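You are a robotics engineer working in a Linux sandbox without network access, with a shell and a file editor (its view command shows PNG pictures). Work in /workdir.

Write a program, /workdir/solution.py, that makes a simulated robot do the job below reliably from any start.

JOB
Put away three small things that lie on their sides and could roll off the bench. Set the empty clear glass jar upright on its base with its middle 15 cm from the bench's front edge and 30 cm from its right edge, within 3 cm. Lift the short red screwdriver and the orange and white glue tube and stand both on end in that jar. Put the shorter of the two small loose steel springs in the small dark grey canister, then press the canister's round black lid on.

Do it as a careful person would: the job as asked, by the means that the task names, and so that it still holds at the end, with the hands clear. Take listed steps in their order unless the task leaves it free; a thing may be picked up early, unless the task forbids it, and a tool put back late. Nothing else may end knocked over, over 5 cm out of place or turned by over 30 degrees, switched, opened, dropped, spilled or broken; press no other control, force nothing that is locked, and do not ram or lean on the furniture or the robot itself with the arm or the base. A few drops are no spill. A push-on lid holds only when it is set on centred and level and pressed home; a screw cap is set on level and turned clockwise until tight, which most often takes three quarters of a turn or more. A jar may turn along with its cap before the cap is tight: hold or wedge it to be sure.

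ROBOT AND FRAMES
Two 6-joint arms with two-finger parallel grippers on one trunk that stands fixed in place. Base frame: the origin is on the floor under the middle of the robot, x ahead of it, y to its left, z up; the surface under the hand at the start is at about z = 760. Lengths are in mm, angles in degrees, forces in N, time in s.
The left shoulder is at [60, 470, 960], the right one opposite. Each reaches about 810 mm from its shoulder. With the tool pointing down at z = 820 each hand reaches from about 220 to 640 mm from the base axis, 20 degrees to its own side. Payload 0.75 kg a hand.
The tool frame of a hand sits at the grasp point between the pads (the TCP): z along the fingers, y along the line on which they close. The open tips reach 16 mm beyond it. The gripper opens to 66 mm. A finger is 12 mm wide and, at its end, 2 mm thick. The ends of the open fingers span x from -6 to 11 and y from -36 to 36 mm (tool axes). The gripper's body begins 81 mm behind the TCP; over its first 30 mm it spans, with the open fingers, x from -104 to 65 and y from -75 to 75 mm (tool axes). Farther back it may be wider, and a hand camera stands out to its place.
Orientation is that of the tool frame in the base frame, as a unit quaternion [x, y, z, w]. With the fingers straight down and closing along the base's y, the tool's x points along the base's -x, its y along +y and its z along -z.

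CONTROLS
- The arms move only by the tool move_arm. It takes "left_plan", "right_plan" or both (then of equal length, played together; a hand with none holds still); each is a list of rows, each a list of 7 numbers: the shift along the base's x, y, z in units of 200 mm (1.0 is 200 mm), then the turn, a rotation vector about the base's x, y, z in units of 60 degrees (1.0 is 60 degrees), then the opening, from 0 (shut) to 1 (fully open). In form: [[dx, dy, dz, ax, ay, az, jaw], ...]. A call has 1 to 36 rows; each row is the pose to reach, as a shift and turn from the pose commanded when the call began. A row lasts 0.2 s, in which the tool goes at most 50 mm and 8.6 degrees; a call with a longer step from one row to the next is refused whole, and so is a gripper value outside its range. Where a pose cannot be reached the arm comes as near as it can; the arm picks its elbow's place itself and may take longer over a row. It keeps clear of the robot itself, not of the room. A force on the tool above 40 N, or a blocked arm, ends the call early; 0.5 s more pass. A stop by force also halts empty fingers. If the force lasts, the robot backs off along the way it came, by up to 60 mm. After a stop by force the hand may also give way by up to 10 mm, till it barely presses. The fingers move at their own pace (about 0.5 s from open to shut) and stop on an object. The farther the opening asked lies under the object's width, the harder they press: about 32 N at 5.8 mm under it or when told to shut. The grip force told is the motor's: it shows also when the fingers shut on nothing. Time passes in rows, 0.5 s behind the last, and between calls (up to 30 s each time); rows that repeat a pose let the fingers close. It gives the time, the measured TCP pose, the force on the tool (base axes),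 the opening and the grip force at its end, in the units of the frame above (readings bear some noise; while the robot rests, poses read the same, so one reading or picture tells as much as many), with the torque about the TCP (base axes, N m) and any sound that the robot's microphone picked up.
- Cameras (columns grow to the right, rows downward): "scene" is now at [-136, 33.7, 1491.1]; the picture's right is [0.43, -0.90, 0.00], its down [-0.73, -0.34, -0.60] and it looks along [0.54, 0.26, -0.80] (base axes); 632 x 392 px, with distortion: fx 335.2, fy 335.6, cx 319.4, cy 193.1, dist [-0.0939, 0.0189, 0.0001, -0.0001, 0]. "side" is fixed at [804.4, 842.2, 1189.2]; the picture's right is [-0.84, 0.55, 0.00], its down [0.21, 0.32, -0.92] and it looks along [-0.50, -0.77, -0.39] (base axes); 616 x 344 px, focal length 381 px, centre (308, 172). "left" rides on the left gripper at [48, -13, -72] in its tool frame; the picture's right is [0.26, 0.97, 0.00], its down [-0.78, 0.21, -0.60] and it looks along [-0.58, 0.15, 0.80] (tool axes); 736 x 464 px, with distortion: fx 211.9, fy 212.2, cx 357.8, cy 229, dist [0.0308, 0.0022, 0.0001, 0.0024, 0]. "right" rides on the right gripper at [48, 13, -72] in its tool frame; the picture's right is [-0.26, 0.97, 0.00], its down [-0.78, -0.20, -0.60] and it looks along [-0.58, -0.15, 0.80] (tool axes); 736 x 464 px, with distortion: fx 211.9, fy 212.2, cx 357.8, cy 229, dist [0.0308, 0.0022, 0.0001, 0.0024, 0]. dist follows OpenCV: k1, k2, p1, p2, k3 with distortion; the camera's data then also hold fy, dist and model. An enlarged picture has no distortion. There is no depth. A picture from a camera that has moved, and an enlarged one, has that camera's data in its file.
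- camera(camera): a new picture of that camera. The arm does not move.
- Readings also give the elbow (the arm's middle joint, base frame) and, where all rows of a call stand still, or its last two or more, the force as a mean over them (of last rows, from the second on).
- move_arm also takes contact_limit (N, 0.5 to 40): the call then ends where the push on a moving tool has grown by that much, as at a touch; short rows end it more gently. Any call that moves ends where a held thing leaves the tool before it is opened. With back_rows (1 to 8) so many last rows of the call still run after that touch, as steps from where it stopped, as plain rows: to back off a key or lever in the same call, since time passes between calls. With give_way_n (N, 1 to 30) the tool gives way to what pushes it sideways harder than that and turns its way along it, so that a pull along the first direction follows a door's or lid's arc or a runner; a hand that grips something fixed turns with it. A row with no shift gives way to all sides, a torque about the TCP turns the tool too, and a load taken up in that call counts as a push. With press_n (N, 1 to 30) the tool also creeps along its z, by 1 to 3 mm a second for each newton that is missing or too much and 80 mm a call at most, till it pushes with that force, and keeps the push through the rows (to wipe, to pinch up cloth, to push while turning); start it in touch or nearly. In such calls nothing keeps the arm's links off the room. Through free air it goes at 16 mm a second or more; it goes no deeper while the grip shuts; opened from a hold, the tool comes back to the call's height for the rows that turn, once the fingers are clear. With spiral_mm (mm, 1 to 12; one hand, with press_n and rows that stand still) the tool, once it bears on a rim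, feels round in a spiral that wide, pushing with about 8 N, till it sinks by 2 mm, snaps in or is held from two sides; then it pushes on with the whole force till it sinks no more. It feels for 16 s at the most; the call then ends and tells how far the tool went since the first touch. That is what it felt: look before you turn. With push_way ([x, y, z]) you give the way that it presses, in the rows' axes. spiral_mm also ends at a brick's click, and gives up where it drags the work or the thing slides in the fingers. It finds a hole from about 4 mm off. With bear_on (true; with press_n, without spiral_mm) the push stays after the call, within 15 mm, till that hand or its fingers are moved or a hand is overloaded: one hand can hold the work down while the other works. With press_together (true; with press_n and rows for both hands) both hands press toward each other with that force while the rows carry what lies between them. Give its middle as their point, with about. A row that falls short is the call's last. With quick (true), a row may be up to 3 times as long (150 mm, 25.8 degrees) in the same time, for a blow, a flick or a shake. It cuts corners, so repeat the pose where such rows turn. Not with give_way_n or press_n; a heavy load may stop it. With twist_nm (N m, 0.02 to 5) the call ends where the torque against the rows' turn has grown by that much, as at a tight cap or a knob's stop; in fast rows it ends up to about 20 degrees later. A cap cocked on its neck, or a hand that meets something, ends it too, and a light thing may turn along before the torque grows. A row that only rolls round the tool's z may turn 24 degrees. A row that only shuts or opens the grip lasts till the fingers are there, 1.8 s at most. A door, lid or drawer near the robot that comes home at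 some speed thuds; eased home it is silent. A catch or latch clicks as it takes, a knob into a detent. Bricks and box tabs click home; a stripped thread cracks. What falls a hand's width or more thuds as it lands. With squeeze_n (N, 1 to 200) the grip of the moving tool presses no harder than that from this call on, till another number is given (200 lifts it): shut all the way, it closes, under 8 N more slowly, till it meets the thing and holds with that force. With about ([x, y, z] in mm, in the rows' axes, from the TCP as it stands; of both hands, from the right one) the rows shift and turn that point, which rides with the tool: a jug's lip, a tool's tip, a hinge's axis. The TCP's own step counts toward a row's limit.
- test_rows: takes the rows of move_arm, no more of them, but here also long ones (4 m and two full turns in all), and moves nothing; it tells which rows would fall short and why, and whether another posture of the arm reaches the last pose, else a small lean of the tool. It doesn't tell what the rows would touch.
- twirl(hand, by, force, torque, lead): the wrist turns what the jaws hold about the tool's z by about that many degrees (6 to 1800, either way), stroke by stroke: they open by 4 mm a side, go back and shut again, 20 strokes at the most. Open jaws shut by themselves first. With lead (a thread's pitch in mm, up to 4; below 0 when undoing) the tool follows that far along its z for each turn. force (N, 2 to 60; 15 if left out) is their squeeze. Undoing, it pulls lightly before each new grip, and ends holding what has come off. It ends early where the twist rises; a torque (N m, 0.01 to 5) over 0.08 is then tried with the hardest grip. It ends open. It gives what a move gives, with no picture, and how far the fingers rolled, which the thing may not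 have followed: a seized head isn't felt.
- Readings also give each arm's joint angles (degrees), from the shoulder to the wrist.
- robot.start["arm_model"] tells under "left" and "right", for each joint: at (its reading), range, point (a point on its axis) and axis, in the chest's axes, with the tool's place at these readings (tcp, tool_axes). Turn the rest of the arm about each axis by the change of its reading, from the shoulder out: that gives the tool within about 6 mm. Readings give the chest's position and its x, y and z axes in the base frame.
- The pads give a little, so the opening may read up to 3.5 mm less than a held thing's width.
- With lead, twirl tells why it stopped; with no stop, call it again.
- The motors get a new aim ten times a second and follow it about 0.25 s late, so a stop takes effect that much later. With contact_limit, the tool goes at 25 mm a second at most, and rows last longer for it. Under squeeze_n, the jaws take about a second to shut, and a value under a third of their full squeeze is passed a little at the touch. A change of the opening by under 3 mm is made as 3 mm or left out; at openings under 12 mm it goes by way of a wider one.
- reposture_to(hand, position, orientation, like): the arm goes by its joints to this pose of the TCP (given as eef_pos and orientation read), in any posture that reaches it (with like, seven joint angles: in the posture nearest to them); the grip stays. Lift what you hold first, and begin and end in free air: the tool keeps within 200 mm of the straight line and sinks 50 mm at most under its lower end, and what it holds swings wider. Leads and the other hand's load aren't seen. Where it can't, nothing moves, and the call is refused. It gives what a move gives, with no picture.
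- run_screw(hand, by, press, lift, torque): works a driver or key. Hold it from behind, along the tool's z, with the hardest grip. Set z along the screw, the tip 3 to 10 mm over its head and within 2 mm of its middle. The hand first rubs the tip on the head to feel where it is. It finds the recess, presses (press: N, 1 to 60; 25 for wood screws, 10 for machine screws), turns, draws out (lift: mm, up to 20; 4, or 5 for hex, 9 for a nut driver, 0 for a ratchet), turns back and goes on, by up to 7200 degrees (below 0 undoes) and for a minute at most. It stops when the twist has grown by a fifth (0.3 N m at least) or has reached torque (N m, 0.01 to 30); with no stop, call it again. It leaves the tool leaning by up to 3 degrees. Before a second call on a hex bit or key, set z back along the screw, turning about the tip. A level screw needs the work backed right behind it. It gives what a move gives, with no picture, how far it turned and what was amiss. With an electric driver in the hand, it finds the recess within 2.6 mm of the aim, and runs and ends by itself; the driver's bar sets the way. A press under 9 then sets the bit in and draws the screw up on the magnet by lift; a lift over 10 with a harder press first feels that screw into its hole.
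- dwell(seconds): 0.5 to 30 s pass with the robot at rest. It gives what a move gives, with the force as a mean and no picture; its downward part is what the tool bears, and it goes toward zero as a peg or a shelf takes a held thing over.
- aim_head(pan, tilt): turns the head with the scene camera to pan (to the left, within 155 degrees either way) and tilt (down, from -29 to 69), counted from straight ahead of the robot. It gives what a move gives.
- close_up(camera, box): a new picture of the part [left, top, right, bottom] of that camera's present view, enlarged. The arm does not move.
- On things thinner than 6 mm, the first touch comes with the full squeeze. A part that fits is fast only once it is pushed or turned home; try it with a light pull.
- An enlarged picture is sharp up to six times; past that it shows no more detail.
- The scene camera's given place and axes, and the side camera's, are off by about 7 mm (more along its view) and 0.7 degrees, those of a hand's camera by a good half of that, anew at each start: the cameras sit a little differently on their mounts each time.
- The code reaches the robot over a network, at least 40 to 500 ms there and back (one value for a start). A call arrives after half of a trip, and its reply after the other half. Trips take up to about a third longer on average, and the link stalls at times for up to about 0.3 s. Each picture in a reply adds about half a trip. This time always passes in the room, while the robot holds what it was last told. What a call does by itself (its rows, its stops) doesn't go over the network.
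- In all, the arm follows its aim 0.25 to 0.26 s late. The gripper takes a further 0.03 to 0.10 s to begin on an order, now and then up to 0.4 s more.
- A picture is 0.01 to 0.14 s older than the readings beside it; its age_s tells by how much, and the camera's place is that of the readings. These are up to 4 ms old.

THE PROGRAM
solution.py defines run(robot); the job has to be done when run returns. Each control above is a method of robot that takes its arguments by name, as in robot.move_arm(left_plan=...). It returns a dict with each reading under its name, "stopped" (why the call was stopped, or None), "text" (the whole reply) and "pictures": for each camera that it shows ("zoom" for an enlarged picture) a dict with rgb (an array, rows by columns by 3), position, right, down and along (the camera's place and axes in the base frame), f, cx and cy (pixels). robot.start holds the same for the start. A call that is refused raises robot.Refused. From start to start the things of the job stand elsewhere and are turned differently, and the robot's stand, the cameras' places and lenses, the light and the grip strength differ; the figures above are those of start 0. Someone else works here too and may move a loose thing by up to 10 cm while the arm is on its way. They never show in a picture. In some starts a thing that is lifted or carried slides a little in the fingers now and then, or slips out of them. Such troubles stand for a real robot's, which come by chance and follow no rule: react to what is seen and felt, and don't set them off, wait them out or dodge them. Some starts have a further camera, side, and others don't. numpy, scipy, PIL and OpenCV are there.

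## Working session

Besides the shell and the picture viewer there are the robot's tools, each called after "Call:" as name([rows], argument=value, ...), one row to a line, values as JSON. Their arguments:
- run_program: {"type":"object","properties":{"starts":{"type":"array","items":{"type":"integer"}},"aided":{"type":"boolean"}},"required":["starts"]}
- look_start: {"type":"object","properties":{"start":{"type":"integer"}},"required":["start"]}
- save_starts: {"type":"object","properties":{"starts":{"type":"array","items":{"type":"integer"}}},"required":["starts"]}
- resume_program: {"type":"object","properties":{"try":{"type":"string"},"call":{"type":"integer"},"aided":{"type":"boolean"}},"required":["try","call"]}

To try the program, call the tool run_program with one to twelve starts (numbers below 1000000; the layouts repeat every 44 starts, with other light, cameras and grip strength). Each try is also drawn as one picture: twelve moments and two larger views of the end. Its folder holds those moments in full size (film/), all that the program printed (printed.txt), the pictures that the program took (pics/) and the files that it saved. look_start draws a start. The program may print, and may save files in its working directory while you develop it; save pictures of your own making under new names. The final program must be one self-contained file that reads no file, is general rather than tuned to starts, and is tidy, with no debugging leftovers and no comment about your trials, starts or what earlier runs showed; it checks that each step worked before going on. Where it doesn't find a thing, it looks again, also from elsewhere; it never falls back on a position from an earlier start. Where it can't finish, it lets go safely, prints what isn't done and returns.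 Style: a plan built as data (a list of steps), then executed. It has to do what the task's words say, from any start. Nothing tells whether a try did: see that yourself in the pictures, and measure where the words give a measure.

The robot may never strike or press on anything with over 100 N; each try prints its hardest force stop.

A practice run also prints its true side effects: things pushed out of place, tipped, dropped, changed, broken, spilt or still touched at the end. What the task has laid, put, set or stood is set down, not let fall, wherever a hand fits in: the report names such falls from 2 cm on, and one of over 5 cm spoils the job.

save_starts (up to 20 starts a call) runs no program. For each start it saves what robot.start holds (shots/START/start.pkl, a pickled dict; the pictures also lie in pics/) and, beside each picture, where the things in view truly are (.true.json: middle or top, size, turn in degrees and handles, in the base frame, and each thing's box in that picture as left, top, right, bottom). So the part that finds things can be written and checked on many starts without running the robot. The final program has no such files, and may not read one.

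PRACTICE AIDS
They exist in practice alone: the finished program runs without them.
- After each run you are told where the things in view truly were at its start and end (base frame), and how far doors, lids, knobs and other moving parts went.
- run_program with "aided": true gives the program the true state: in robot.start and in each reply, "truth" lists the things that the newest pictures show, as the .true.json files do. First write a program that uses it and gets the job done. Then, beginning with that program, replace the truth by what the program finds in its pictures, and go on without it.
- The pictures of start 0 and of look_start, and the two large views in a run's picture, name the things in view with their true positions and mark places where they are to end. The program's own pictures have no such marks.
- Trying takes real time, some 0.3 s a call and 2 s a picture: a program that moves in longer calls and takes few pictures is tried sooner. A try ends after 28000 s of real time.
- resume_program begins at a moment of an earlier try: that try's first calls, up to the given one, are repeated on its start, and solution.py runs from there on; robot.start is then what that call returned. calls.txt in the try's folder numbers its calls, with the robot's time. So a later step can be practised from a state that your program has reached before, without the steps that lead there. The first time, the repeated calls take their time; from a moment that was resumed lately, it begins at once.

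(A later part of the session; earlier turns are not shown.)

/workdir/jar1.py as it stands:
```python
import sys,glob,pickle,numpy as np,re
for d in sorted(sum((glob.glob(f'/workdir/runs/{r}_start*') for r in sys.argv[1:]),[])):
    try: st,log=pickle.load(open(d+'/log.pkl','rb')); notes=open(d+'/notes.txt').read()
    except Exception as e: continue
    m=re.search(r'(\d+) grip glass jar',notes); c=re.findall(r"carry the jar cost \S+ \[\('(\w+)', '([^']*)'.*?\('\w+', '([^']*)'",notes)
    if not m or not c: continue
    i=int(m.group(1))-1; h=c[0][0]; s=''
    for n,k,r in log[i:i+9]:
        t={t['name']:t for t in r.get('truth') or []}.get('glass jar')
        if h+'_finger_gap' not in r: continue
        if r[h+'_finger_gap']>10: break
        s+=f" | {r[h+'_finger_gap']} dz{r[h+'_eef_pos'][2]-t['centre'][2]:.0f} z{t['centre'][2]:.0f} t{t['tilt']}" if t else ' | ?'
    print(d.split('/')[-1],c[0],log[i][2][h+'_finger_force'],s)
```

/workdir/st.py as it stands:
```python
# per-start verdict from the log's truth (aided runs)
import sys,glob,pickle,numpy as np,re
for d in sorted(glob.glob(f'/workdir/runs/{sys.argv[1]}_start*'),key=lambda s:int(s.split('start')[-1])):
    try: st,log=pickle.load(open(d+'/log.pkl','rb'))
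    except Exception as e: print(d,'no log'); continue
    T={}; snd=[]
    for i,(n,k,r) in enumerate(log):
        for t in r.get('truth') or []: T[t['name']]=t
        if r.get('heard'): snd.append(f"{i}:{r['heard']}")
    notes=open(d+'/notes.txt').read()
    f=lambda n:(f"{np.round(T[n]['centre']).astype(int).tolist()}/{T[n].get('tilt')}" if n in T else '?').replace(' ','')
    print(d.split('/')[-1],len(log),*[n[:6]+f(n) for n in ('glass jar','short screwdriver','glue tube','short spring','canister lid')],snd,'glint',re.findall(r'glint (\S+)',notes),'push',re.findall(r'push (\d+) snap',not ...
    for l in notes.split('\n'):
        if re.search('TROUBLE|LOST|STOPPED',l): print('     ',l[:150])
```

```bash
cd /workdir; export OMP_NUM_THREADS=1; python3 st.py 025; python3 jumps.py 025; python3 jar1.py 025
```

```text
025_start136 339 glass [407,107,792]/0 short [397,117,811]/180 glue t[410,100,795]/180 short [409,-55,777]/180 canist[408,-58,809]/0 ['323:snap'] glint ['1.23'] push ['8']
025_start137 369 glass [360,96,792]/0 short [354,109,811]/180 glue t[363,85,795]/180 short [283,-31,777]/180 canist[280,-36,809]/0 ['353:snap'] glint ['1.05'] push ['12']
      339 TROUBLE the lid did not snap on
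025_start138 332 glass [362,148,792]/0 short [353,158,811]/180 glue t[366,139,795]/180 short [306,46,777]/145 canist[306,48,809]/0 ['316:snap'] glint ['0.92'] push ['12']
025_start139 395 glass [375,147,792]/0 short [365,156,811]/180 glue t[382,141,795]/180 short [299,132,777]/180 canist[292,135,809]/0 ['380:snap'] glint ['1.46'] push ['16']
025_start140 329 glass [362,94,792]/0 short [354,105,811]/180 glue t[366,84,795]/180 short [251,32,777]/0 canist[250,28,809]/0 ['313:snap'] glint ['1.16'] push ['16']
025_start141 327 glass [359,96,792]/0 short [352,108,811]/180 glue t[363,90,795]/180 short [295,-38,777]/180 canist[293,-38,809]/0 ['311:snap'] glint ['1.03'] push ['12']
025_start142 454 glass [357,107,792]/0 short [348,118,811]/180 glue t[361,98,795]/180 short [349,27,777]/180 canist[351,29,809]/0 ['438:snap'] glint ['1.32'] push ['16']
      335 TROUBLE the lid did not snap on
      362 TROUBLE the lid did not snap on
      385 TROUBLE the lid did not snap on
      414 TROUBLE the lid did not snap on
025_start143 355 glass [361,148,792]/0 short [352,158,811]/180 glue t[364,141,795]/180 short [233,146,777]/180 canist[230,147,809]/0 ['340:snap'] glint ['1.51'] push ['12']
025_start144 336 glass [361,105,792]/0 short [354,118,811]/180 glue t[363,96,795]/180 short [293,-30,777]/180 canist[291,-33,809]/0 ['320:snap'] glint ['0.84'] push ['12']
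025_start145 337 glass [366,94,792]/0 short [361,107,811]/180 glue t[367,81,795]/180 short [293,25,777]/0 canist[292,22,809]/0 ['321:snap'] glint ['1.2'] push ['16']
025_start146 343 glass [359,103,792]/0 short [352,115,811]/180 glue t[365,94,795]/180 short [273,16,777]/180 canist[271,13,809]/0 ['327:snap'] glint ['1.1'] push ['12']
025_start147 341 glass [357,106,792]/0 short [350,118,811]/180 glue t[362,99,795]/180 short [238,25,777]/180 canist[237,23,809]/0 ['325:snap'] glint ['1.48'] push ['12']
025_start139 91 glass jar [441, -4, 792]->[440, 56, 792]
025_start142 309 inspect canister lid 0.38 [ 1.5  4.3 -0.8] -18.1; 313 inspect canister lid 0.51 [ 1.1 -2.3  1.7] 21.0; 418 inspect canister lid 0.26 [-5.9 -0.4  0.6] 0.0; 422 inspect canister lid 0.28 [-0.  -0.2  0.8] 18.5
025_start146 285 inspect short spring 0.2 [1.  0.5 0.7] -5.3
025_start136 ('right', 'h45 p40 r0', 'h58 p40 r0') 33.2  | 5.6 dz32 z793 t2 | 5.6 dz31 z806 t2 | 5.6 dz31 z812 t1 | 5.5 dz32 z793 t2 | 5.5 dz32 z793 t2
025_start137 ('left', 'h-61 p40 r0', 'h-27 p40 r0') 33.2  | 5.0 dz32 z793 t2 | 5.0 dz31 z806 t2 | 5.0 dz32 z813 t2 | 4.8 dz32 z795 t3 | 4.8 dz32 z794 t3
025_start138 ('left', 'h-55 p25 r0', 'h-47 p25 r0') 33.2  | 3.1 dz32 z794 t2 | 3.1 dz31 z807 t3 | 3.1 dz32 z813 t3 | 3.1 dz32 z799 t3 | 3.1 dz32 z794 t4 | 3.1 dz32 z794 t4
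025_start139 ('left', 'h-51 p30 r0', 'h-45 p30 r0') 33.0  | 3.5 dz33 z793 t1 | 3.5 dz33 z806 t1 | 3.5 dz34 z811 t1 | 3.5 dz34 z796 t2 | 3.5 dz34 z793 t2 | 3.5 dz34 z793 t2
025_start140 ('left', 'h-55 p30 r0', 'h-51 p30 r0') 29.7  | 5.0 dz38 z793 t2 | 4.8 dz39 z808 t1 | 4.8 dz38 z814 t2 | 4.5 dz38 z796 t8 | 4.5 dz38 z796 t8
025_start141 ('left', 'h-58 p35 r0', 'h-51 p35 r0') 22.9  | 5.3 dz28 z793 t1 | 5.3 dz28 z807 t1 | 5.3 dz28 z812 t1 | 5.3 dz28 z794 t3 | 5.0 dz28 z794 t3
025_start142 ('right', 'h21 p40 r0', 'h62 p40 r0') 32.8  | 5.5 dz29 z794 t4 | 5.5 dz27 z863 t3 | 5.5 dz21 z810 t2 | 5.5 dz20 z794 t3 | 5.5 dz20 z794 t3
025_start143 ('left', 'h-54 p15 r0', 'h-47 p15 r0') 32.9  | 2.6 dz34 z793 t2 | 2.6 dz33 z809 t2 | 2.6 dz33 z813 t2 | 2.6 dz33 z799 t3 | 2.6 dz33 z794 t3 | 2.6 dz33 z794 t3
025_start144 ('right', 'h20 p40 r0', 'h62 p40 r0') 33.4  | 5.6 dz30 z793 t2 | 5.6 dz30 z809 t2 | 5.6 dz29 z808 t1 | 5.6 dz28 z793 t1 | 5.6 dz28 z793 t1
025_start145 ('left', 'h-59 p30 r0', 'h-51 p30 r0') 30.6  | 4.2 dz28 z794 t4 | 4.2 dz30 z805 t3 | 4.2 dz30 z811 t3 | 4.2 dz30 z795 t5 | 4.2 dz30 z795 t5
025_start146 ('right', 'h49 p40 r0', 'h62 p40 r0') 33.2  | 5.9 dz33 z794 t3 | 5.6 dz33 z808 t3 | 5.6 dz34 z813 t4 | 5.6 dz34 z795 t4 | 5.6 dz34 z795 t5
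025_start147 ('right', 'h49 p40 r0', 'h62 p40 r0') 27.0  | 5.1 dz36 z793 t2 | 5.0 dz36 z806 t2 | 5.0 dz38 z811 t1 | 5.0 dz37 z793 t2 | 5.0 dz37 z793 t2
```

```bash
cd /workdir; cat src/g_job.py
```

```text
# ---------------------------------------------------------------- the job

JAR_PLACE = (150, 300)  # from the bench's front edge and right edge
LID_SEAT = 45.3  # height of the closed lid's lower edge over the bench

# How a lying thing goes into a vessel.
Errand = collections.namedtuple('Errand', [
    'thing', 'vessel',
    'picks',    # places along its axis at which it is picked up, to be tried in turn
    'hold',     # the place along its axis at which the second hand takes it
    'force',    # of the grip
    'aside',    # how far from the vessel's middle it goes in
    'nudge',    # how far it is then moved on towards the wall, to make room
    'depth',    # how far the fingers may go into the vessel
    'opening',  # by how much they open there
    'stiff'])   # the cost of each degree by which the hand leans there


class Job(Hands):
    """The steps of the job, and the tests of whether each is done."""
    prepared = reviewed = False

    # ---- bench

    def bench_known(self):
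        return self.prepared

    def look_over_bench(self):
        for arm in reversed(self.arms):
            self.body.go(arm, PARK[arm.name])
        self.body.call('aim_head', pan=15, tilt=50)
        self.views = survey(self.body)
        found = calibrate(self.body, self.views)
        self.map_bench()
        self.locate(self.things['jar'])
        touches = [self.feel_bench(arm) for arm in self.arms]
        adjust(self.body, self.views, found, 0.008, [touch for touch in touches if touch])
        self.map_bench()
        self.prepared = True

    def map_bench(self):
        self.bench = Bench(self.views)
        for name in ('jar', 'canister', 'lid', 'screwdriver', 'tube'):
            self.spot(self.things[name], self.views)

    def feel_bench(self, arm):
        """Rest the shut fingers lightly on a bare part of the bench; returns the readings there."""
        options = [(cost + pitch / 5, [(arm, tool)], tool)
                   for (cost, spot), pitch in itertools.product(self.bare_spots(40), (0, 15))
                   for tool in [pads_at(facing(self.heading(arm, spot), pitch), spot)]]
        tool = self.easiest(options, 'touch the bench')
        self.body.jaws(arm, 0)
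        self.bring(arm, shifted(tool, UP * 60))
        self.move(arm, shifted(tool, UP * 9), stride=20)
        self.body.press(arm, 3)
        touch, miss = (arm, arm.joints, arm.told), lowest(arm.pose, fingers(0)) - TABLE
        self.note('touch', arm.name, round(miss, 1), arm.force)  #dev
        self.rise(arm, 70)
        return touch if abs(miss) < 8 else None

    # ---- jar

    def jar_placed(self):
        jar = self.things['jar']
        return (jar.known and not self.holder(jar)
                and np.linalg.norm((jar.middle - self.bench.at(*JAR_PLACE))[:2]) < 20)

    def jar_goal(self):
        """The jar's place, edged away from a canister that stands close by."""
        goal, canister = self.bench.at(*JAR_PLACE, self.things['jar'].length / 2), self.things['canister']
        if canister.known:
            away = (goal - canister.middle) * [1, 1, 0]
            goal = goal + unit(away) * np.clip(90 - np.linalg.norm(away), 0, 10)
        return goal

    def pinch_wall(self, arm, middle, turn, pitch, side):
        """The pose that has one finger inside the jar and one outside."""
        jar, depth, heading = self.things['jar'], 15, self.heading(arm, middle) + turn
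        rotation = facing(heading, pitch)
        ahead = flat(heading) * depth / 2 * np.tan(np.radians(pitch))
        return pads_at(rotation, middle + side * (jar.radius - 1.5) * rotation[:, 1] + ahead
                       + UP * (jar.length / 2 - depth))

    def place_jar(self):
        jar, goal, turns, at_goal = self.things['jar'], self.jar_goal(), (0, -25, 25), None

        def choose():
            nonlocal at_goal
            options = []
            for arm, pitch, side, first, last in itertools.product(
                    self.free_arms(), range(0, 41, 5), (-1, 1), turns, turns):
                start = self.pinch_wall(arm, jar.middle, first, pitch, side)
                end = self.pinch_wall(arm, goal, last, pitch, side)
                options.append((pitch / 5 + abs(first) / 10 + abs(last) / 10 + self.crowding(jar, start, 20),
                                [(arm, start), (arm, end), (arm, approach(start, 75))], (arm, start, end)))
            arm, start, at_goal = self.easiest(options, 'carry the jar')
            self.body.jaws(arm, 20)
            return arm, start

        self.locate(jar)
        if self.jar_placed():
            return
        for arm in self.arms:
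            if arm.load and jar.misses:
                self.lay_down(arm)
        jar.misses += 1
        arm, tool = self.home_in(jar, choose, (75, 30))
        self.settle(arm, shifted(tool, UP * 28), 2)
        self.settle(arm, tool, 2)
        self.grip(arm, jar, 4, 200, centred=False)
        self.carry_low(arm, at_goal)
        self.set_jar_down(arm)
        jar.misses = 0
        self.rise(arm, 30)
        self.move(arm, backed(arm.pose, 60))
        if self.contents(jar):
            self.look_into(jar, self.contents(jar))
        else:
            self.refit(jar, arm)

    def carry_low(self, arm, target):
        """Carry the jar just over the bench, round or if need be over other things."""
        start, rim = arm.pose, arm.load.points()
        aside = unit(np.cross(UP, target[:3, 3] - start[:3, 3]))
        for thing in self.contents(arm.load.thing):
            thing.known = False
        options = []
        for lift, bend in itertools.product((18, 70), (0, -30, 30, -60, 60, -100, 100)):
            way = [start, shifted(blend(start, target, 0.5), aside * bend), target]
            way = [shifted(tool, UP * lift) for tool in way]
            room = min(self.clearance(apply(blend(a, b, share), rim)).min()
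                       for a, b in zip(way, way[1:]) for share in np.linspace(0, 1, 12))
            options.append((lift / 5 + abs(bend) / 20 + max(16 - room, 0) ** 2 / 4,
                            [(arm, tool) for tool in way], way))
        way = self.easiest(options, 'find a way for the jar')
        self.move(arm, way[0], stride=10)
        self.move(arm, *way[1:], shifted(target, UP * 18), stride=20)

    def set_jar_down(self, arm):
        """Feel the way down, for the jar may have slid in the fingers, and let go."""
        for _ in range(4):
            sunk = self.body.press(arm, 3)
            self.note('jar down', round(sunk, 1), self.true(self.things['jar']), arm.force, arm.gap)  #dev
            if sunk < 3:
                break
        self.check_load(arm)
        self.release(arm, 14)

    # ---- picking up and putting down

    def grasps(self, arm, thing, s):
        """Options for taking a lying thing from above, its lower end towards the hand's camera."""
        heading, point = heading_of(thing.axis), thing.at(s)
        ends = fingers(thing.grip_width(s) + 9)[:, :4].reshape(-1, 3) - PADS
        for pitch, roll in itertools.product(range(-35, 36, 5), range(-21, 22, 7)):
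            rotation = rot(flat(heading) * np.radians(roll)) @ facing(heading, pitch)
            depth = min((point[2] + (ends @ rotation[2]).min() - TABLE - 0.5) / -rotation[2, 2], 6.0)
            if depth > 1.2:
                tool = pads_at(rotation, point + rotation[:, 2] * depth)
                yield ((pitch - 10) ** 2 / 80 + roll ** 2 / 30 + 3 * max(3.5 - depth, 0) ** 2,
                       [(arm, tool)], (arm, tool))

    def pick_lying(self, arms, thing, errand):
        """Pick a thing up with whichever of these hands finds it easiest; returns that one."""
        s = errand.picks[thing.misses % len(errand.picks)]
        width = thing.grip_width(s)

        def choose():
            options = [option for arm in arms for option in self.grasps(arm, thing, s)]
            arm, tool = self.easiest(options, f'take the {thing.name}')
            self.body.jaws(arm, 50)
            return arm, tool

        arm, tool = self.home_in(thing, choose, (80, 35))
        self.body.jaws(arm, width + 9)
        self.settle(arm, shifted(tool, UP * (width + 2)), 0.9)
        self.take_from_bench(arm, thing, tool, width, errand.force)
        return arm

    def take_from_bench(self, arm, thing, tool, width, force):
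        """Go down to a pose, to a touch if the fingers end near the bench, grip and lift."""
        grazing = lowest(tool, fingers(arm.gap)) < TABLE + 2
        thing.misses += 1
        short = self.touch_down(arm, tool, 2.0 if grazing else 0.0)
        if short > 5:
            raise Trouble(f'the fingers did not get down beside the {thing.name}')
        self.grip(arm, thing, width, force)
        thing.misses, thing.passed = thing.misses - 1, False
        self.rise(arm, 70)

    def lay_down(self, arm, taker=None):
        """Set the load down as flat as can be on a bare spot, within easy reach of a taker if given."""
        load, thing, options = arm.load, arm.load.thing, []
        rise = thing.lying[1] if thing.lying else np.pi / 2
        level = np.degrees(rise + np.arctan2(load.axis[2], -load.axis[0]))
        pitches = {level, *np.clip(level, [-40, -20], [40, 20])} if not taker else [level]
        points = np.r_[load.points(), fingers(arm.gap + 5)[:, :4].reshape(-1, 3)]
        for (cost, spot), turn, roll, pitch in itertools.product(
                self.bare_spots(thing.extent + 12), (0, -30, 30, -60, 60),
                (0, -10, 10, -20, 20) if thing.lying else [0], pitches):
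            heading = self.heading(taker or arm, spot) + turn
            rotation = rot(flat(heading) * np.radians(roll)) @ facing(heading, pitch)
            tool = pose(rotation, spot - rotation @ load.middle)
            tool = shifted(tool, UP * (TABLE - lowest(tool, points)))
            drop = lowest(tool, load.points()) - TABLE
            poses = [(arm, tool)] + ([(taker, pads_at(facing(heading, 10), spot))] if taker else [])
            options.append((cost + abs(turn) / 15 + abs(roll) / 4 + abs(pitch - level) / 2 + 4 * drop, poses, tool))
        tool = self.easiest(options, f'set the {thing.name} down', 150)
        self.bring(arm, shifted(tool, UP * 70))
        self.settle(arm, shifted(tool, UP * 10), 2)
        self.touch_down(arm, tool, 0.5)
        self.release(arm, 6)
        self.body.call('dwell', seconds=1.5)
        self.rise(arm, 70, stride=12)
        thing.middle, thing.axis = thing.resting(*thing.middle[:2], np.radians(heading_of(thing.axis)))

    # ---- screwdriver, tube and spring

    def stowed(self, errand):
        return self.things[errand.thing].vessel is self.things[errand.vessel]

    def stow(self, errand):
        """One hand picks the thing up; the other takes its upper end and lowers it into its vessel."""
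        thing, vessel = self.things[errand.thing], self.things[errand.vessel]
        if self.lost_at(thing, vessel) and self.look_into(vessel, [thing]):
            return
        if not self.holder(thing):
            self.locate(thing)
        self.locate(vessel)
        arm = self.holder(thing)
        if not (arm and thing.passed):
            taker, lean = self.choose_taker(thing, vessel, errand)
            giver = self.other(taker)
            if not arm and not self.can_take(giver, thing, errand):
                arm = self.pick_lying(self.arms, thing, errand)
            if arm is taker:
                self.lay_down(taker, giver)
            if not giver.load:
                self.pick_lying([giver], thing, errand)
            arm = self.hand_over(giver, errand, lean)
        self.lower_into(arm, vessel, errand)

    def lost_at(self, thing, vessel):
        """Whether a thing that has gone missing was last over a vessel."""
        return (not thing.known and thing.middle is not None and vessel.middle is not None
                and np.linalg.norm((thing.middle - vessel.middle)[:2]) < vessel.radius + 25)

    def can_take(self, arm, thing, errand):
        with contextlib.suppress(Unreachable):
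            return bool(self.easiest(self.grasps(arm, thing, errand.picks[0]), f'take the {thing.name}', 40))
        return False

    def choose_taker(self, thing, vessel, errand):
        """The hand that is to lower the thing into its vessel, and its lean there."""
        options, holder = [], self.holder(thing)
        for arm in self.arms:
            direct = holder is self.other(arm) if holder else self.can_take(self.other(arm), thing, errand)
            for (cost, heading, foot), lean in itertools.product(self.ways_in(arm, errand), range(12, 46, 3)):
                tool = pads_at(facing(heading, lean), foot + UP * errand.hold)
                tool = raised(tool, tool[2, 3] + self.too_deep(tool, errand))
                options.append((cost + errand.stiff * (lean - 12) + 20 * (not direct), [(arm, tool)], (arm, lean)))
        return self.easiest(options, f'reach into the {vessel.name}', 200)

    def hand_over(self, giver, errand, lean):
        """Pass the load to the other hand, which takes its upper end at an angle of lean to its axis."""
        taker, thing = self.other(giver), giver.load.thing
        tilt = np.degrees(np.arccos(giver.load.axis[2]))
        spread = np.clip(180 + lean - tilt, 112, 150)

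        def taking(heading):
            slant = np.degrees(np.arctan2(thing.axis @ flat(heading), thing.axis[2]))
            return pads_at(facing(heading + 180, spread + tilt - 180 + slant), thing.at(errand.hold))

        options = []
        for back, left, height, turn, share in itertools.product(
                (140, 110, 170), (210, 250, 180), (150, 175), (0, -15, 15), (0, -6, 6)):
            heading = (-90 if giver.name == 'left' else 90) + turn
            tool = pads_at(facing(heading, spread / 2 + share), self.bench.at(back, left, height))
            giver.load.follow(tool)
            cost = abs(turn) / 8 + abs(share) / 4 + (height - 150 + abs(back - 140) + abs(left - 210)) / 30
            options.append((cost, [(giver, tool), (taker, taking(heading))], (tool, heading)))
        giver.load.follow(giver.pose)
        tool, heading = self.easiest(options, f'pass the {thing.name} on')
        self.body.jaws(taker, thing.width(errand.hold) + 16)
        self.bring(giver, tool)
        self.travel(taker, backed(taking(heading), 45))
        for distance, within in ((20, 1.5), (0, 1.0)):
            self.inspect(giver, 'left', 'right', 'scene')
            self.settle(taker, backed(taking(heading), distance), within)
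        self.grip(taker, thing, thing.width(errand.hold), errand.force)
        thing.passed = True
        self.release(giver, 14)
        self.move(giver, backed(giver.pose, 50), stride=15)
        self.check_load(taker)
        self.inspect(taker, 'left', 'right', 'scene')
        return taker

    def crowding(self, vessel, tool, gap, *points):
        """The cost of coming down to a pose too near what stands in a vessel."""
        points = np.concatenate([apply(tool, finger_edges(gap)), *points])
        points = np.concatenate([points + UP * height for height in (0, 12, 25, 40)])
        return sum(2 * max(5 - thing.distance(points).min(), 0) ** 2 for thing in self.contents(vessel))

    def ways_in(self, arm, errand):
        """(cost, heading, foot) for the ways in which a hand may stand a thing in its vessel.

        The first thing goes to the side of the nearer arm, whose fingers can then straddle it.
        """
        thing, vessel = copy.copy(self.things[errand.thing]), self.things[errand.vessel]
        floor, rim = vessel.at(FLOOR), vessel.at(vessel.length)
        if not self.contents(vessel):
            nearer = min(self.arms, key=lambda one: np.linalg.norm(floor - one.points[0]))
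            foot = floor - flat(self.heading(nearer, floor)) * errand.aside
            return [(abs(turn) / 8, self.heading(arm, floor) + turn, foot)
                    for turn in (0, -15, 15, -30, 30, -50, 50, -75, 75)]
        ways, gap = [], thing.width(errand.hold) + errand.opening
        thing.middle, thing.axis = UP * thing.length / 2, UP
        surface, edges = thing.rim_points(), finger_edges(gap)
        for side, aside, turn in itertools.product(
                range(0, 360, 10), errand.aside + np.array([-2, 0, 2, 4]), (0, -30, 30, -90, 90, 180)):
            foot = floor + flat(side) * aside
            tool = pads_at(facing(side + turn, 12), foot + UP * errand.hold)
            inside = apply(tool, edges) - rim
            to_wall = vessel.radius - 3 - np.linalg.norm(inside[inside[:, 2] < 0, :2], axis=1).max()
            ways.append((self.crowding(vessel, tool, gap, surface + foot) + 2 * max(5 - to_wall, 0) ** 2
                         + abs(turn) / 15, side + turn, foot))
        return sorted(ways, key=lambda way: way[0])[:100]

    def too_deep(self, tool, errand):
        """By how much the fingers at a pose go deeper into the vessel than they may."""
        vessel = self.things[errand.vessel]
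        return max(vessel.at(vessel.length)[2] - errand.depth - lowest(tool, fingers(0)), 0)

    def lower_into(self, arm, vessel, errand):
        """Lower the load upright into a vessel, let go, and see that it stays there."""
        thing = arm.load.thing

        def choose():
            options = []
            for (cost, heading, foot), tilt in itertools.product(self.ways_in(arm, errand), (0, 5, 10)):
                tool = arm.load.upright(heading, foot, tilt)
                tool = shifted(tool, UP * self.too_deep(tool, errand))
                options.append((cost + 4 * tilt + angle_between(tool, arm.pose) / 30, [(arm, tool)], tool))
            return self.easiest(options, f'reach into the {vessel.name}', 200)

        tool = self.bring_over(arm, vessel, choose)
        if not self.jar_placed():
            raise Trouble('the jar has been moved')
        self.settle(arm, shifted(tool, UP * self.headroom(arm, vessel, tool)), 1.0)
        self.peek(vessel, arm)  #dev
        self.settle(arm, shifted(tool, UP * 10), 1.2)
        if errand.nudge and not self.contents(vessel):
            outward = unit((apply(tool, arm.load.middle) - vessel.middle) * [1, 1, 0])
            tool = shifted(tool, outward * errand.nudge)
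            self.body.go(arm, shifted(tool, UP * 5), stride=3, free=False)
        if self.touch_down(arm, tool, 0.5) > 8:
            raise Trouble(f'the {thing.name} did not go into the {vessel.name}')
        self.body.zoom(arm.name, vessel.middle, 55)  #dev
        self.note('held', self.true(thing), 'vessel', self.true(vessel))  #dev
        thing.known = False
        self.release(arm, errand.opening)
        if thing.length < vessel.length - errand.depth - FLOOR:
            self.body.jaws(arm, 0)
        self.rise(arm, 80, stride=12)
        self.note('after', self.true(thing), 'vessel', self.true(vessel))  #dev
        if not self.look_into(vessel, self.contents(vessel) + [thing]):
            raise Trouble(f'not all stayed in the {vessel.name}')

    def look_into(self, vessel, expected):
        """Whether all of these things are in a vessel; what doesn't show is sought from other sides."""
        for arm in self.free_arms():
            self.body.jaws(arm, 50)
        missing, side = expected, UP
        for _ in range(3):
            self.locate(vessel)
            arm = self.look_from_above(vessel, 2 * vessel.length, side)
            if self.refit(vessel, arm):
                missing = [thing for thing in missing if not self.see_inside(vessel, arm, thing)]
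                if not missing:
                    return True
                side = unit(UP + 0.3 * unit((vessel.middle - self.body.eye(arm.name).place) * [1, 1, 0]))
        for thing in missing:
            thing.known, thing.vessel = False, None
        return False

    # ---- lid

    def lid_on(self):
        return self.things['lid'].vessel is self.things['canister']

    def close_canister(self):
        lid, canister = self.things['lid'], self.things['canister']
        if self.lost_at(lid, canister):
            self.look_at_lid()
        self.locate(canister)
        arm = self.holder(lid) or self.pick_lid()

        def choose():
            tools = [arm.load.upright(self.heading(arm, canister.middle) + turn, canister.at(canister.length))
                     for turn in range(-60, 61, 15)]
            return self.easiest([(angle_between(tool, arm.pose) / 15, [(arm, tool)], tool) for tool in tools],
                                'reach the canister', 200)

        tool = self.bring_over(arm, canister, choose)
        self.settle(arm, shifted(tool, UP * 12), 1.5)
        self.peek(canister, arm)  #dev
        self.settle(arm, shifted(tool, UP * 4), 0.6)
        self.note('before', self.true(lid), 'vessel', self.true(canister))  #dev
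        self.body.sounds = ''
        self.touch_down(arm, tool, 3.0)
        resting = arm.commanded
        for force in (8, 12, 16, 20, 24):
            stopped = self.body.push(arm, resting, force)
            self.note('  push', force, self.body.sounds, stopped, difference(arm.pose, tool)[0], arm.force, arm.gap, self.true(lid), 'vessel', self.true(canister))  #dev
            if stopped or 'snap' in self.body.sounds or arm.pose[2, 3] < tool[2, 3] - 7:
                break
        self.body.push(arm, resting, 0)
        self.check_load(arm)
        snapped = 'snap' in self.body.sounds
        if snapped or abs(arm.gap - 2 * lid.radius) > 4:
            self.release(arm, 14)
            self.rise(arm, 60)
            if self.look_at_lid() and snapped:
                lid.vessel = canister
        self.note('after', self.true(lid), 'vessel', self.true(canister))  #dev
        if not self.lid_on():
            raise Trouble('the lid did not snap on')

    def look_at_lid(self):
        """See whether the lid lies on top of the canister."""
        lid, canister = self.things['lid'], self.things['canister']
        lid.base = TABLE + LID_SEAT + 0.5
        lid.middle, lid.axis = lid.resting(*canister.middle[:2], 0)
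        arm = self.look_from_above(lid, 110)
        canister.known = self.refit(lid, arm, 0.45)
        if lid.known:
            canister.middle = np.r_[lid.middle[:2], canister.middle[2]]
        return lid.known

    def pick_lid(self):
        """Take the lid by its sides with a hand that also reaches the canister; returns that hand."""
        lid, canister = self.things['lid'], self.things['canister']

        def holding(arm, place, turn, pitch):
            heading, lean = self.heading(arm, place) + turn, np.radians(pitch)
            corner = FINGER[0, 1] * (UP * np.sin(lean) + flat(heading) * np.cos(lean) * min(pitch / 25, 1))
            return pads_at(facing(heading, pitch), place + corner + UP * 0.5)

        def choose():
            options = []
            for arm, pitch, first, last in itertools.product(
                    self.arms, range(0, 41, 5), (0, -30, 30, -60, 60), (0, -30, 30)):
                start, end = holding(arm, lid.at(0), first, pitch), holding(arm, canister.at(LID_SEAT), last, pitch)
                near = self.clearance(apply(start, fingers(50)[:, :12].reshape(-1, 3)), lid).min()
                options.append((pitch / 3 + abs(first) / 10 + abs(last) / 10 + max(8 - near, 0) ** 2 / 2,
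                                [(arm, start), (arm, end)], (arm, start)))
            arm, start = self.easiest(options, 'bring the lid to the canister')
            self.body.jaws(arm, 50)
            return arm, start

        arm, tool = self.home_in(lid, choose, (80, 30))
        self.settle(arm, shifted(tool, UP * 10), 0.9)
        self.take_from_bench(arm, lid, tool, 2 * lid.radius, 200)
        return arm

    # ---- the end, and trouble

    def was_reviewed(self):
        return self.reviewed

    def review(self):
        """Look at the jar once more; what is amiss then counts as not done."""
        jar = self.things['jar']
        self.look_into(jar, self.contents(jar))
        self.reviewed = True

    def back_off(self):
        """Bring both hands out into free air; a jar is first set down where it is."""
        for arm in sorted(self.arms, key=lambda arm: arm.load is not None):
            with contextlib.suppress(Trouble):
                if self.holder(self.things['jar']) is arm:
                    self.set_jar_down(arm)
                if not arm.load and np.linalg.norm(arm.pose[:3, 3] - self.other(arm).pose[:3, 3]) < 120:
                    self.move(arm, backed(arm.pose, 60), stride=15)
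                elif arm.pose[2, 3] < TABLE + 170:
                    self.rise(arm, TABLE + 180 - arm.pose[2, 3], stride=12)

    def finish(self):
        """Set down whatever is still held and take the hands away."""
        for arm in self.arms if self.bench else ():
            for _ in range(3):
                with contextlib.suppress(Trouble):
                    if arm.load:
                        self.lay_down(arm)
                    self.park(arm)
                    break
                self.failures += 2
                self.back_off()


SCREWDRIVER = Errand('screwdriver', 'jar', picks=(42, 44, 39), hold=67, force=200,
                     aside=11.5, nudge=6, depth=25, opening=14, stiff=0.4)
TUBE = Errand('tube', 'jar', picks=(17.5, 20, 16), hold=47, force=20,
              aside=11, nudge=0, depth=25, opening=7.5, stiff=1.5)
SPRING = Errand('spring', 'canister', picks=(6, 7, 5), hold=20.5, force=15,
                aside=0, nudge=0, depth=5.5, opening=5.5, stiff=0.8)

Step = collections.namedtuple('Step', 'what action done details')
PLAN = [Step('look over the bench', Job.look_over_bench, Job.bench_known, ()),
        Step('set the jar at its place', Job.place_jar, Job.jar_placed, ()),
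        Step('stand the screwdriver in the jar', Job.stow, Job.stowed, (SCREWDRIVER,)),
        Step('stand the glue tube in the jar', Job.stow, Job.stowed, (TUBE,)),
        Step('put the short spring in the canister', Job.stow, Job.stowed, (SPRING,)),
        Step('press the lid on the canister', Job.close_canister, Job.lid_on, ()),
        Step('look over the result', Job.review, Job.was_reviewed, ())]
TRIES = 6


def run(robot):
    """Work on the first step that is not done, until all are or one has had all its tries."""
    job, tries = Job(robot), collections.Counter()
    while True:
        undone = [step for step in PLAN if not step.done(job, *step.details)]
        if not undone or tries[undone[0].what] == TRIES:
            break
        step = undone[0]
        job.reviewed, job.failures = False, tries[step.what]
        tries[step.what] += 1
        job.note('==', step.what)  #dev
        try:
            step.action(job, *step.details)
        except Trouble as trouble:
            print(f'Could not {step.what} at this try: {trouble}.')
            job.note('TROUBLE', trouble)  #dev
            job.back_off()
    job.finish()
    for step in undone:
        print(f'Not done: {step.what}.')
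```

```bash
cd /workdir; ls runs 2>/dev/null | tail -3; ls -d */ | head -30; d=$(ls -d */025_start142 025_start142 2>/dev/null | head -1); echo $d; grep -n -A200 '== press the lid' $d/notes.txt | cut -c1-260 | head -120
```

```text
025_start145
025_start146
025_start147
pics/
runs/
shots/
src/
start0/
v/
runs/025_start142
142:294 == press the lid on the canister
143-294 bring the lid to the canister cost 9.8 [('right', 'h54 p25 r0', 43, 38), ('right', 'h59 p25 r0', 28, 57)]
144-298 refit canister lid 0.62 by [-0.9 -1.   0. ] vs truth [6.6, 2.6, 0.5] tilt 0/0
145-299   settle 1 1.4
146-300 refit canister lid 0.62 by [-0.2 -0.3  0. ] vs truth [6.4, 2.3, 0.5] tilt 0/0
147-303   settle 3 0.7
148-304 down [-0.7 -2.2 -0.8] [ -9.5 -12.   13.5] 
149-305 grip canister lid gap 34.5 of 35.4 32.7 force [-3.7 -6.3  9.8]
150-306 reach the canister cost 1.6 [('right', 'h59 p25 r0', 28, 59)]
151-306 look at the canister cost 9.2 [('right', 'h59 p25 r0', 33, 97)]
152-309 inspect canister lid 0.38 [ 1.5  4.3 -0.8] -18.1 gap 34.5 vs truth [7.1, 4.3, 0.7] tilt 18/0
153-310 refit canister 0.67 by [-2.4  1.7  0. ] vs truth [4.9, 4.7, 0.5] tilt 0/0
154-310 reach the canister cost 27.2 [('right', 'h59 p7 r0', 16, 53)]
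155-310 look at the canister cost 23.1 [('right', 'h59 p7 r0', 37, 93)]
156-313 inspect canister lid 0.51 [ 1.1 -2.3  1.7] 21.0 gap 34.5 vs truth [5.5, 3.1, 1.0] tilt 21/18
157-314 refit canister 0.63 by [0.2 0.3 0. ] vs truth [5.1, 5.0, 0.5] tilt 0/0
158-314 reach the canister cost 1.9 [('right', 'h59 p28 r0', 30, 58)]
159-314 look at the canister cost 8.4 [('right', 'h59 p28 r0', 34, 98)]
160-317 inspect canister lid 0.28 [ 5.  -4.9 -1.4] 0.0 gap 34.5 vs truth [1.5, -2.4, 6.2] tilt 0/4
161-318 refit canister 0.68 by [-0.3 -0.8  0. ] vs truth [4.8, 4.2, 0.5] tilt 0/0
162-318 reach the canister cost 1.2 [('right', 'h59 p28 r0', 29, 51)]
163-320   settle 2 1.2
164-322 peek canister [(0.63, 0.0), (0.0, 0.0), (0.63, 0.0)]
165-328   settle 6 0.8
166-328 before [360.0, 41.0, 811.0] tilt 6 vessel [357.0, 35.0, 784.0] tilt 1
167-329 down [1.  1.6 3.6] [ 2.   3.7 11.7] 
168-330   push 8  None [0.9 1.3 3. ] [ 5.3  9.  16.8] 34.5 [360.0, 43.0, 809.0] tilt 15 vessel [356.0, 36.0, 784.0] tilt 0
169-331   push 12  None [1.1 0.8 2.7] [-0.7 -1.2 16.4] 34.5 [360.0, 42.0, 809.0] tilt 16 vessel [355.0, 35.0, 784.0] tilt 0
170-332   push 16  None [0.8 0.7 2.8] [ 7.8 13.1 22.8] 34.5 [360.0, 42.0, 809.0] tilt 16 vessel [355.0, 35.0, 784.0] tilt 0
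171-333   push 20  None [0.8 0.3 2.6] [ 2.3  3.  22.4] 34.5 [360.0, 42.0, 809.0] tilt 17 vessel [355.0, 34.0, 784.0] tilt 0
172-334   push 24  None [0.7 0.2 2.5] [ 4.8  8.1 25.2] 34.5 [359.0, 42.0, 809.0] tilt 17 vessel [354.0, 34.0, 784.0] tilt 0
173-335 after [360.0, 42.0, 809.0] tilt 17 vessel [354.0, 34.0, 784.0] tilt 1
174-335 TROUBLE the lid did not snap on
175:336 == press the lid on the canister
176-336 reach the canister cost 1.2 [('right', 'h59 p28 r0', 29, 51)]
177-336 look at the canister cost 8.3 [('right', 'h59 p28 r0', 33, 92)]
178-339 inspect canister lid 0.26 [-0.2  2.6 -3.4] 6.5 gap 34.8 vs truth [6.6, -0.5, 6.1] tilt 7/19
179-340 refit canister 0.7 by [-3.1 -1.9  0. ] vs truth [4.7, 4.4, 0.5] tilt 0/0
180-340 reach the canister cost 0.5 [('right', 'h60 p35 r0', 32, 51)]
181-345   settle 5 1.5
182-347 peek canister [(0.64, 1.2), (0.0, 0.0), (0.64, 1.2)]
183-355   settle 8 2.1
184-355 before [352.0, 40.0, 814.0] tilt 12 vessel [354.0, 33.0, 785.0] tilt 2
185-356 down [0.8 1.6 5.8] [ 0.2 -0.7 14.4] 
186-357   push 8  None [1.5 1.3 5.6] [ 5.5  7.2 19.7] 34.8 [353.0, 41.0, 813.0] tilt 10 vessel [354.0, 34.0, 785.0] tilt 2
187-358   push 12  None [1.4 1.3 5.6] [ 1.4  0.7 20.5] 34.8 [353.0, 41.0, 813.0] tilt 10 vessel [354.0, 34.0, 785.0] tilt 2
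188-359   push 16  None [1.1 1.1 5.5] [ 1.3 -0.4 24.1] 34.8 [353.0, 41.0, 813.0] tilt 11 vessel [354.0, 34.0, 785.0] tilt 2
189-360   push 20  None [1.6 0.3 5.5] [ 7.7  8.8 26.8] 34.8 [353.0, 41.0, 813.0] tilt 11 vessel [354.0, 34.0, 785.0] tilt 2
190-361   push 24  None [1.2 0.4 5.5] [ 0.4 -0.1 29.6] 34.8 [353.0, 41.0, 813.0] tilt 10 vessel [354.0, 34.0, 784.0] tilt 2
191-362 after [353.0, 42.0, 813.0] tilt 10 vessel [354.0, 34.0, 785.0] tilt 2
192-362 TROUBLE the lid did not snap on
193:363 == press the lid on the canister
194-363 reach the canister cost 4.8 [('right', 'h75 p35 r0', 31, 51)]
195-363 look at the canister cost 13.8 [('right', 'h75 p35 r0', 38, 93)]
196-366 inspect canister lid 0.26 [ 0.  -0.4  4. ] 0.0 gap 34.5 vs truth [4.0, 0.3, 5.2] tilt 1/13
197-367 refit canister 0.56 by [-0.4 -0.8  0. ] vs truth [5.3, 3.6, 0.5] tilt 0/0
198-367 reach the canister cost 2.8 [('right', 'h75 p35 r0', 31, 52)]
199-370   settle 3 0.9
200-372 peek canister [(0.62, 1.0), (0.0, 0.0), (0.62, 1.0)]
201-378   settle 6 0.7
202-378 before [355.0, 36.0, 812.0] tilt 12 vessel [353.0, 32.0, 784.0] tilt 0
203-379 down [1.4 0.8 2.4] [-0.9 -2.6  8.1] 
204-380   push 8  None [1.5 0.6 2. ] [ 4.8  7.8 11.1] 34.5 [356.0, 38.0, 810.0] tilt 11 vessel [355.0, 33.0, 784.0] tilt 0
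205-381   push 12  None [1.5 0.4 1.8] [ 4.8  7.6 15.8] 34.5 [356.0, 37.0, 810.0] tilt 11 vessel [355.0, 33.0, 784.0] tilt 0
206-382   push 16  None [1.3 0.1 1.9] [-2.2 -2.3 17.2] 34.5 [356.0, 37.0, 810.0] tilt 11 vessel [355.0, 33.0, 784.0] tilt 0
207-383   push 20  None [ 1.5 -0.1  1.8] [ 1.9  3.5 19.5] 34.5 [356.0, 37.0, 809.0] tilt 11 vessel [355.0, 33.0, 784.0] tilt 0
208-384   push 24  None [ 1.5 -0.5  1.7] [ 2.5  3.5 21.9] 34.5 [356.0, 36.0, 809.0] tilt 11 vessel [355.0, 32.0, 784.0] tilt 0
209-385 after [356.0, 37.0, 810.0] tilt 11 vessel [355.0, 32.0, 784.0] tilt 0
210-385 TROUBLE the lid did not snap on
211:386 == press the lid on the canister
212-386 reach the canister cost 5.3 [('right', 'h90 p35 r0', 29, 52)]
213-386 look at the canister cost 14.0 [('right', 'h90 p35 r0', 35, 72)]
214-389 inspect canister lid 0.36 [0.  0.7 0.1] 0.0 gap 34.3 vs truth [4.8, 1.3, 5.4] tilt 1/12
215-390 refit canister 0.61 by [ 1.1 -0.9  0. ] vs truth [4.4, 4.7, 0.5] tilt 0/0
216-390 reach the canister cost 5.2 [('right', 'h29 p35 r0', 29, 52)]
217-390 look at the canister cost 10.5 [('right', 'h29 p35 r0', 35, 94)]
218-393 inspect canister lid 0.33 [-3.   3.9 -1. ] 0.0 gap 34.3 vs truth [6.6, 3.6, 1.7] tilt 1/11
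219-394 refit canister 0.63 by [0.2 0.2 0. ] vs truth [4.5, 4.9, 0.5] tilt 0/0
220-394 reach the canister cost 6.5 [('right', 'h59 p35 r0', 33, 57)]
221-394 look at the canister cost 11.9 [('right', 'h59 p35 r0', 34, 69)]
222-397 inspect canister lid 0.27 [ 0.   0.6 -2. ] 0.0 gap 34.1 vs truth [8.3, 2.6, 2.6] tilt 0/11
223-398 refit canister 0.71 by [ 0.4 -0.2  0. ] vs truth [4.9, 4.7, 0.5] tilt 0/0
224-398 reach the canister cost 1.8 [('right', 'h44 p35 r0', 32, 57)]
225-399   settle 1 0.8
226-401 peek canister [(0.63, 0.3), (0.0, 0.0), (0.63, 0.3)]
227-407   settle 6 1.1
228-407 before [353.0, 34.0, 815.0] tilt 11 vessel [354.0, 31.0, 784.0] tilt 0
229-408 down [1.7 2.3 4.2] [1.2 3.1 7.7] 
230-409   push 8  None [1.9 2.2 3.4] [ 0.7 -0.6 12.6] 34.1 [354.0, 36.0, 813.0] tilt 8 vessel [355.0, 31.0, 785.0] tilt 1
231-410   push 12  None [1.7 1.7 3. ] [ 0.1 -0.1 16.1] 34.1 [354.0, 35.0, 813.0] tilt 8 vessel [355.0, 31.0, 785.0] tilt 1
232-411   push 16  None [1.5 1.4 3. ] [ 2.7  4.9 19.2] 34.1 [353.0, 35.0, 813.0] tilt 8 vessel [355.0, 31.0, 784.0] tilt 1
233-412   push 20  None [2.1 0.3 3.2] [ 1.8  1.3 21.2] 34.1 [354.0, 34.0, 813.0] tilt 7 vessel [355.0, 31.0, 785.0] tilt 2
234-413   push 24  None [ 2.1 -0.1  3.1] [ 2.8  4.2 21.3] 34.1 [354.0, 34.0, 813.0] tilt 7 vessel [355.0, 30.0, 785.0] tilt 3
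235-414 after [354.0, 35.0, 813.0] tilt 6 vessel [355.0, 31.0, 785.0] tilt 2
236-414 TROUBLE the lid did not snap on
237:415 == press the lid on the canister
238-415 reach the canister cost 5.1 [('right', 'h89 p35 r0', 30, 57)]
239-415 look at the canister cost 12.7 [('right', 'h89 p35 r0', 31, 69)]
240-418 inspect canister lid 0.26 [-5.9 -0.4  0.6] 0.0 gap 34.1 vs truth [6.9, 4.0, -3.2] tilt 1/8
241-419 refit canister 0.65 by [-1.6 -1.3  0. ] vs truth [4.4, 5.4, 0.5] tilt 0/0
242-419 reach the canister cost 8.8 [('right', 'h59 p35 r0', 34, 60)]
243-419 look at the canister cost 12.3 [('right', 'h59 p35 r0', 40, 105)]
244-422 inspect canister lid 0.28 [-0.  -0.2  0.8] 18.5 gap 34.1 vs truth [6.6, 2.4, -4.0] tilt 19/7
245-423 refit canister 0.58 by [ 0.6 -0.3  0. ] vs truth [5.0, 5.0, 0.5] tilt 0/0
246-423 reach the canister cost 10.7 [('right', 'h74 p54 r0', 34, 57)]
247-423 look at the canister cost 13.5 [('right', 'h74 p54 r0', 39, 72)]
248-426 inspect canister lid 0.22 [ 0.1  1.1 -0.3] -3.7 gap 34.1 vs truth [7.2, 5.3, -3.1] tilt 3/11
249-427 refit canister 0.42 by [ 0.1 -0.1  0. ] vs truth [5.0, 4.9, 0.5] tilt 0/0
250-427 reach the canister cost 13.1 [('right', 'h89 p50 r0', 32, 31)]
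251-429   settle 2 1.2
252-431 peek canister [(0.63, 0.6), (0.34, 1.5), (0.59, 0.5)]
253-435   settle 4 0.9
254-435 before [353.0, 28.0, 820.0] tilt 8 vessel [354.0, 29.0, 784.0] tilt 0
255-436 down [ 0.  -0.2 -1.3] [1.1 0.3 4.6] 
256-437   push 8  None [-0.2 -1.8 -5.7] [0.4 0.2 7.5] 34.1 [352.0, 27.0, 810.0] tilt 7 vessel [352.0, 27.0, 784.0] tilt 2
257-438   push 12  None [-0.4 -1.8 -6.2] [ 3.5  3.1 10.6] 34.1 [352.0, 27.0, 810.0] tilt 8 vessel [352.0, 27.0, 784.0] tilt 2
258-439   push 16 snap None [-0.8 -2.7 -7.1] [-0.3  0.2 12.3] 34.1 [352.0, 26.0, 809.0] tilt 4 vessel [352.0, 27.0, 784.0] tilt 2
259-442 look at the canister lid cost 11.2 [('right', 'h59 p20 r0', 32, 108)]
260-444 refit canister lid 0.67 by [-2.5 -0.6  0. ] vs truth [5.5, 4.3, 0.3] tilt 0/0
261-444 after [351.0, 29.0, 809.0] tilt 0 vessel [351.0, 29.0, 784.0] tilt 0
```

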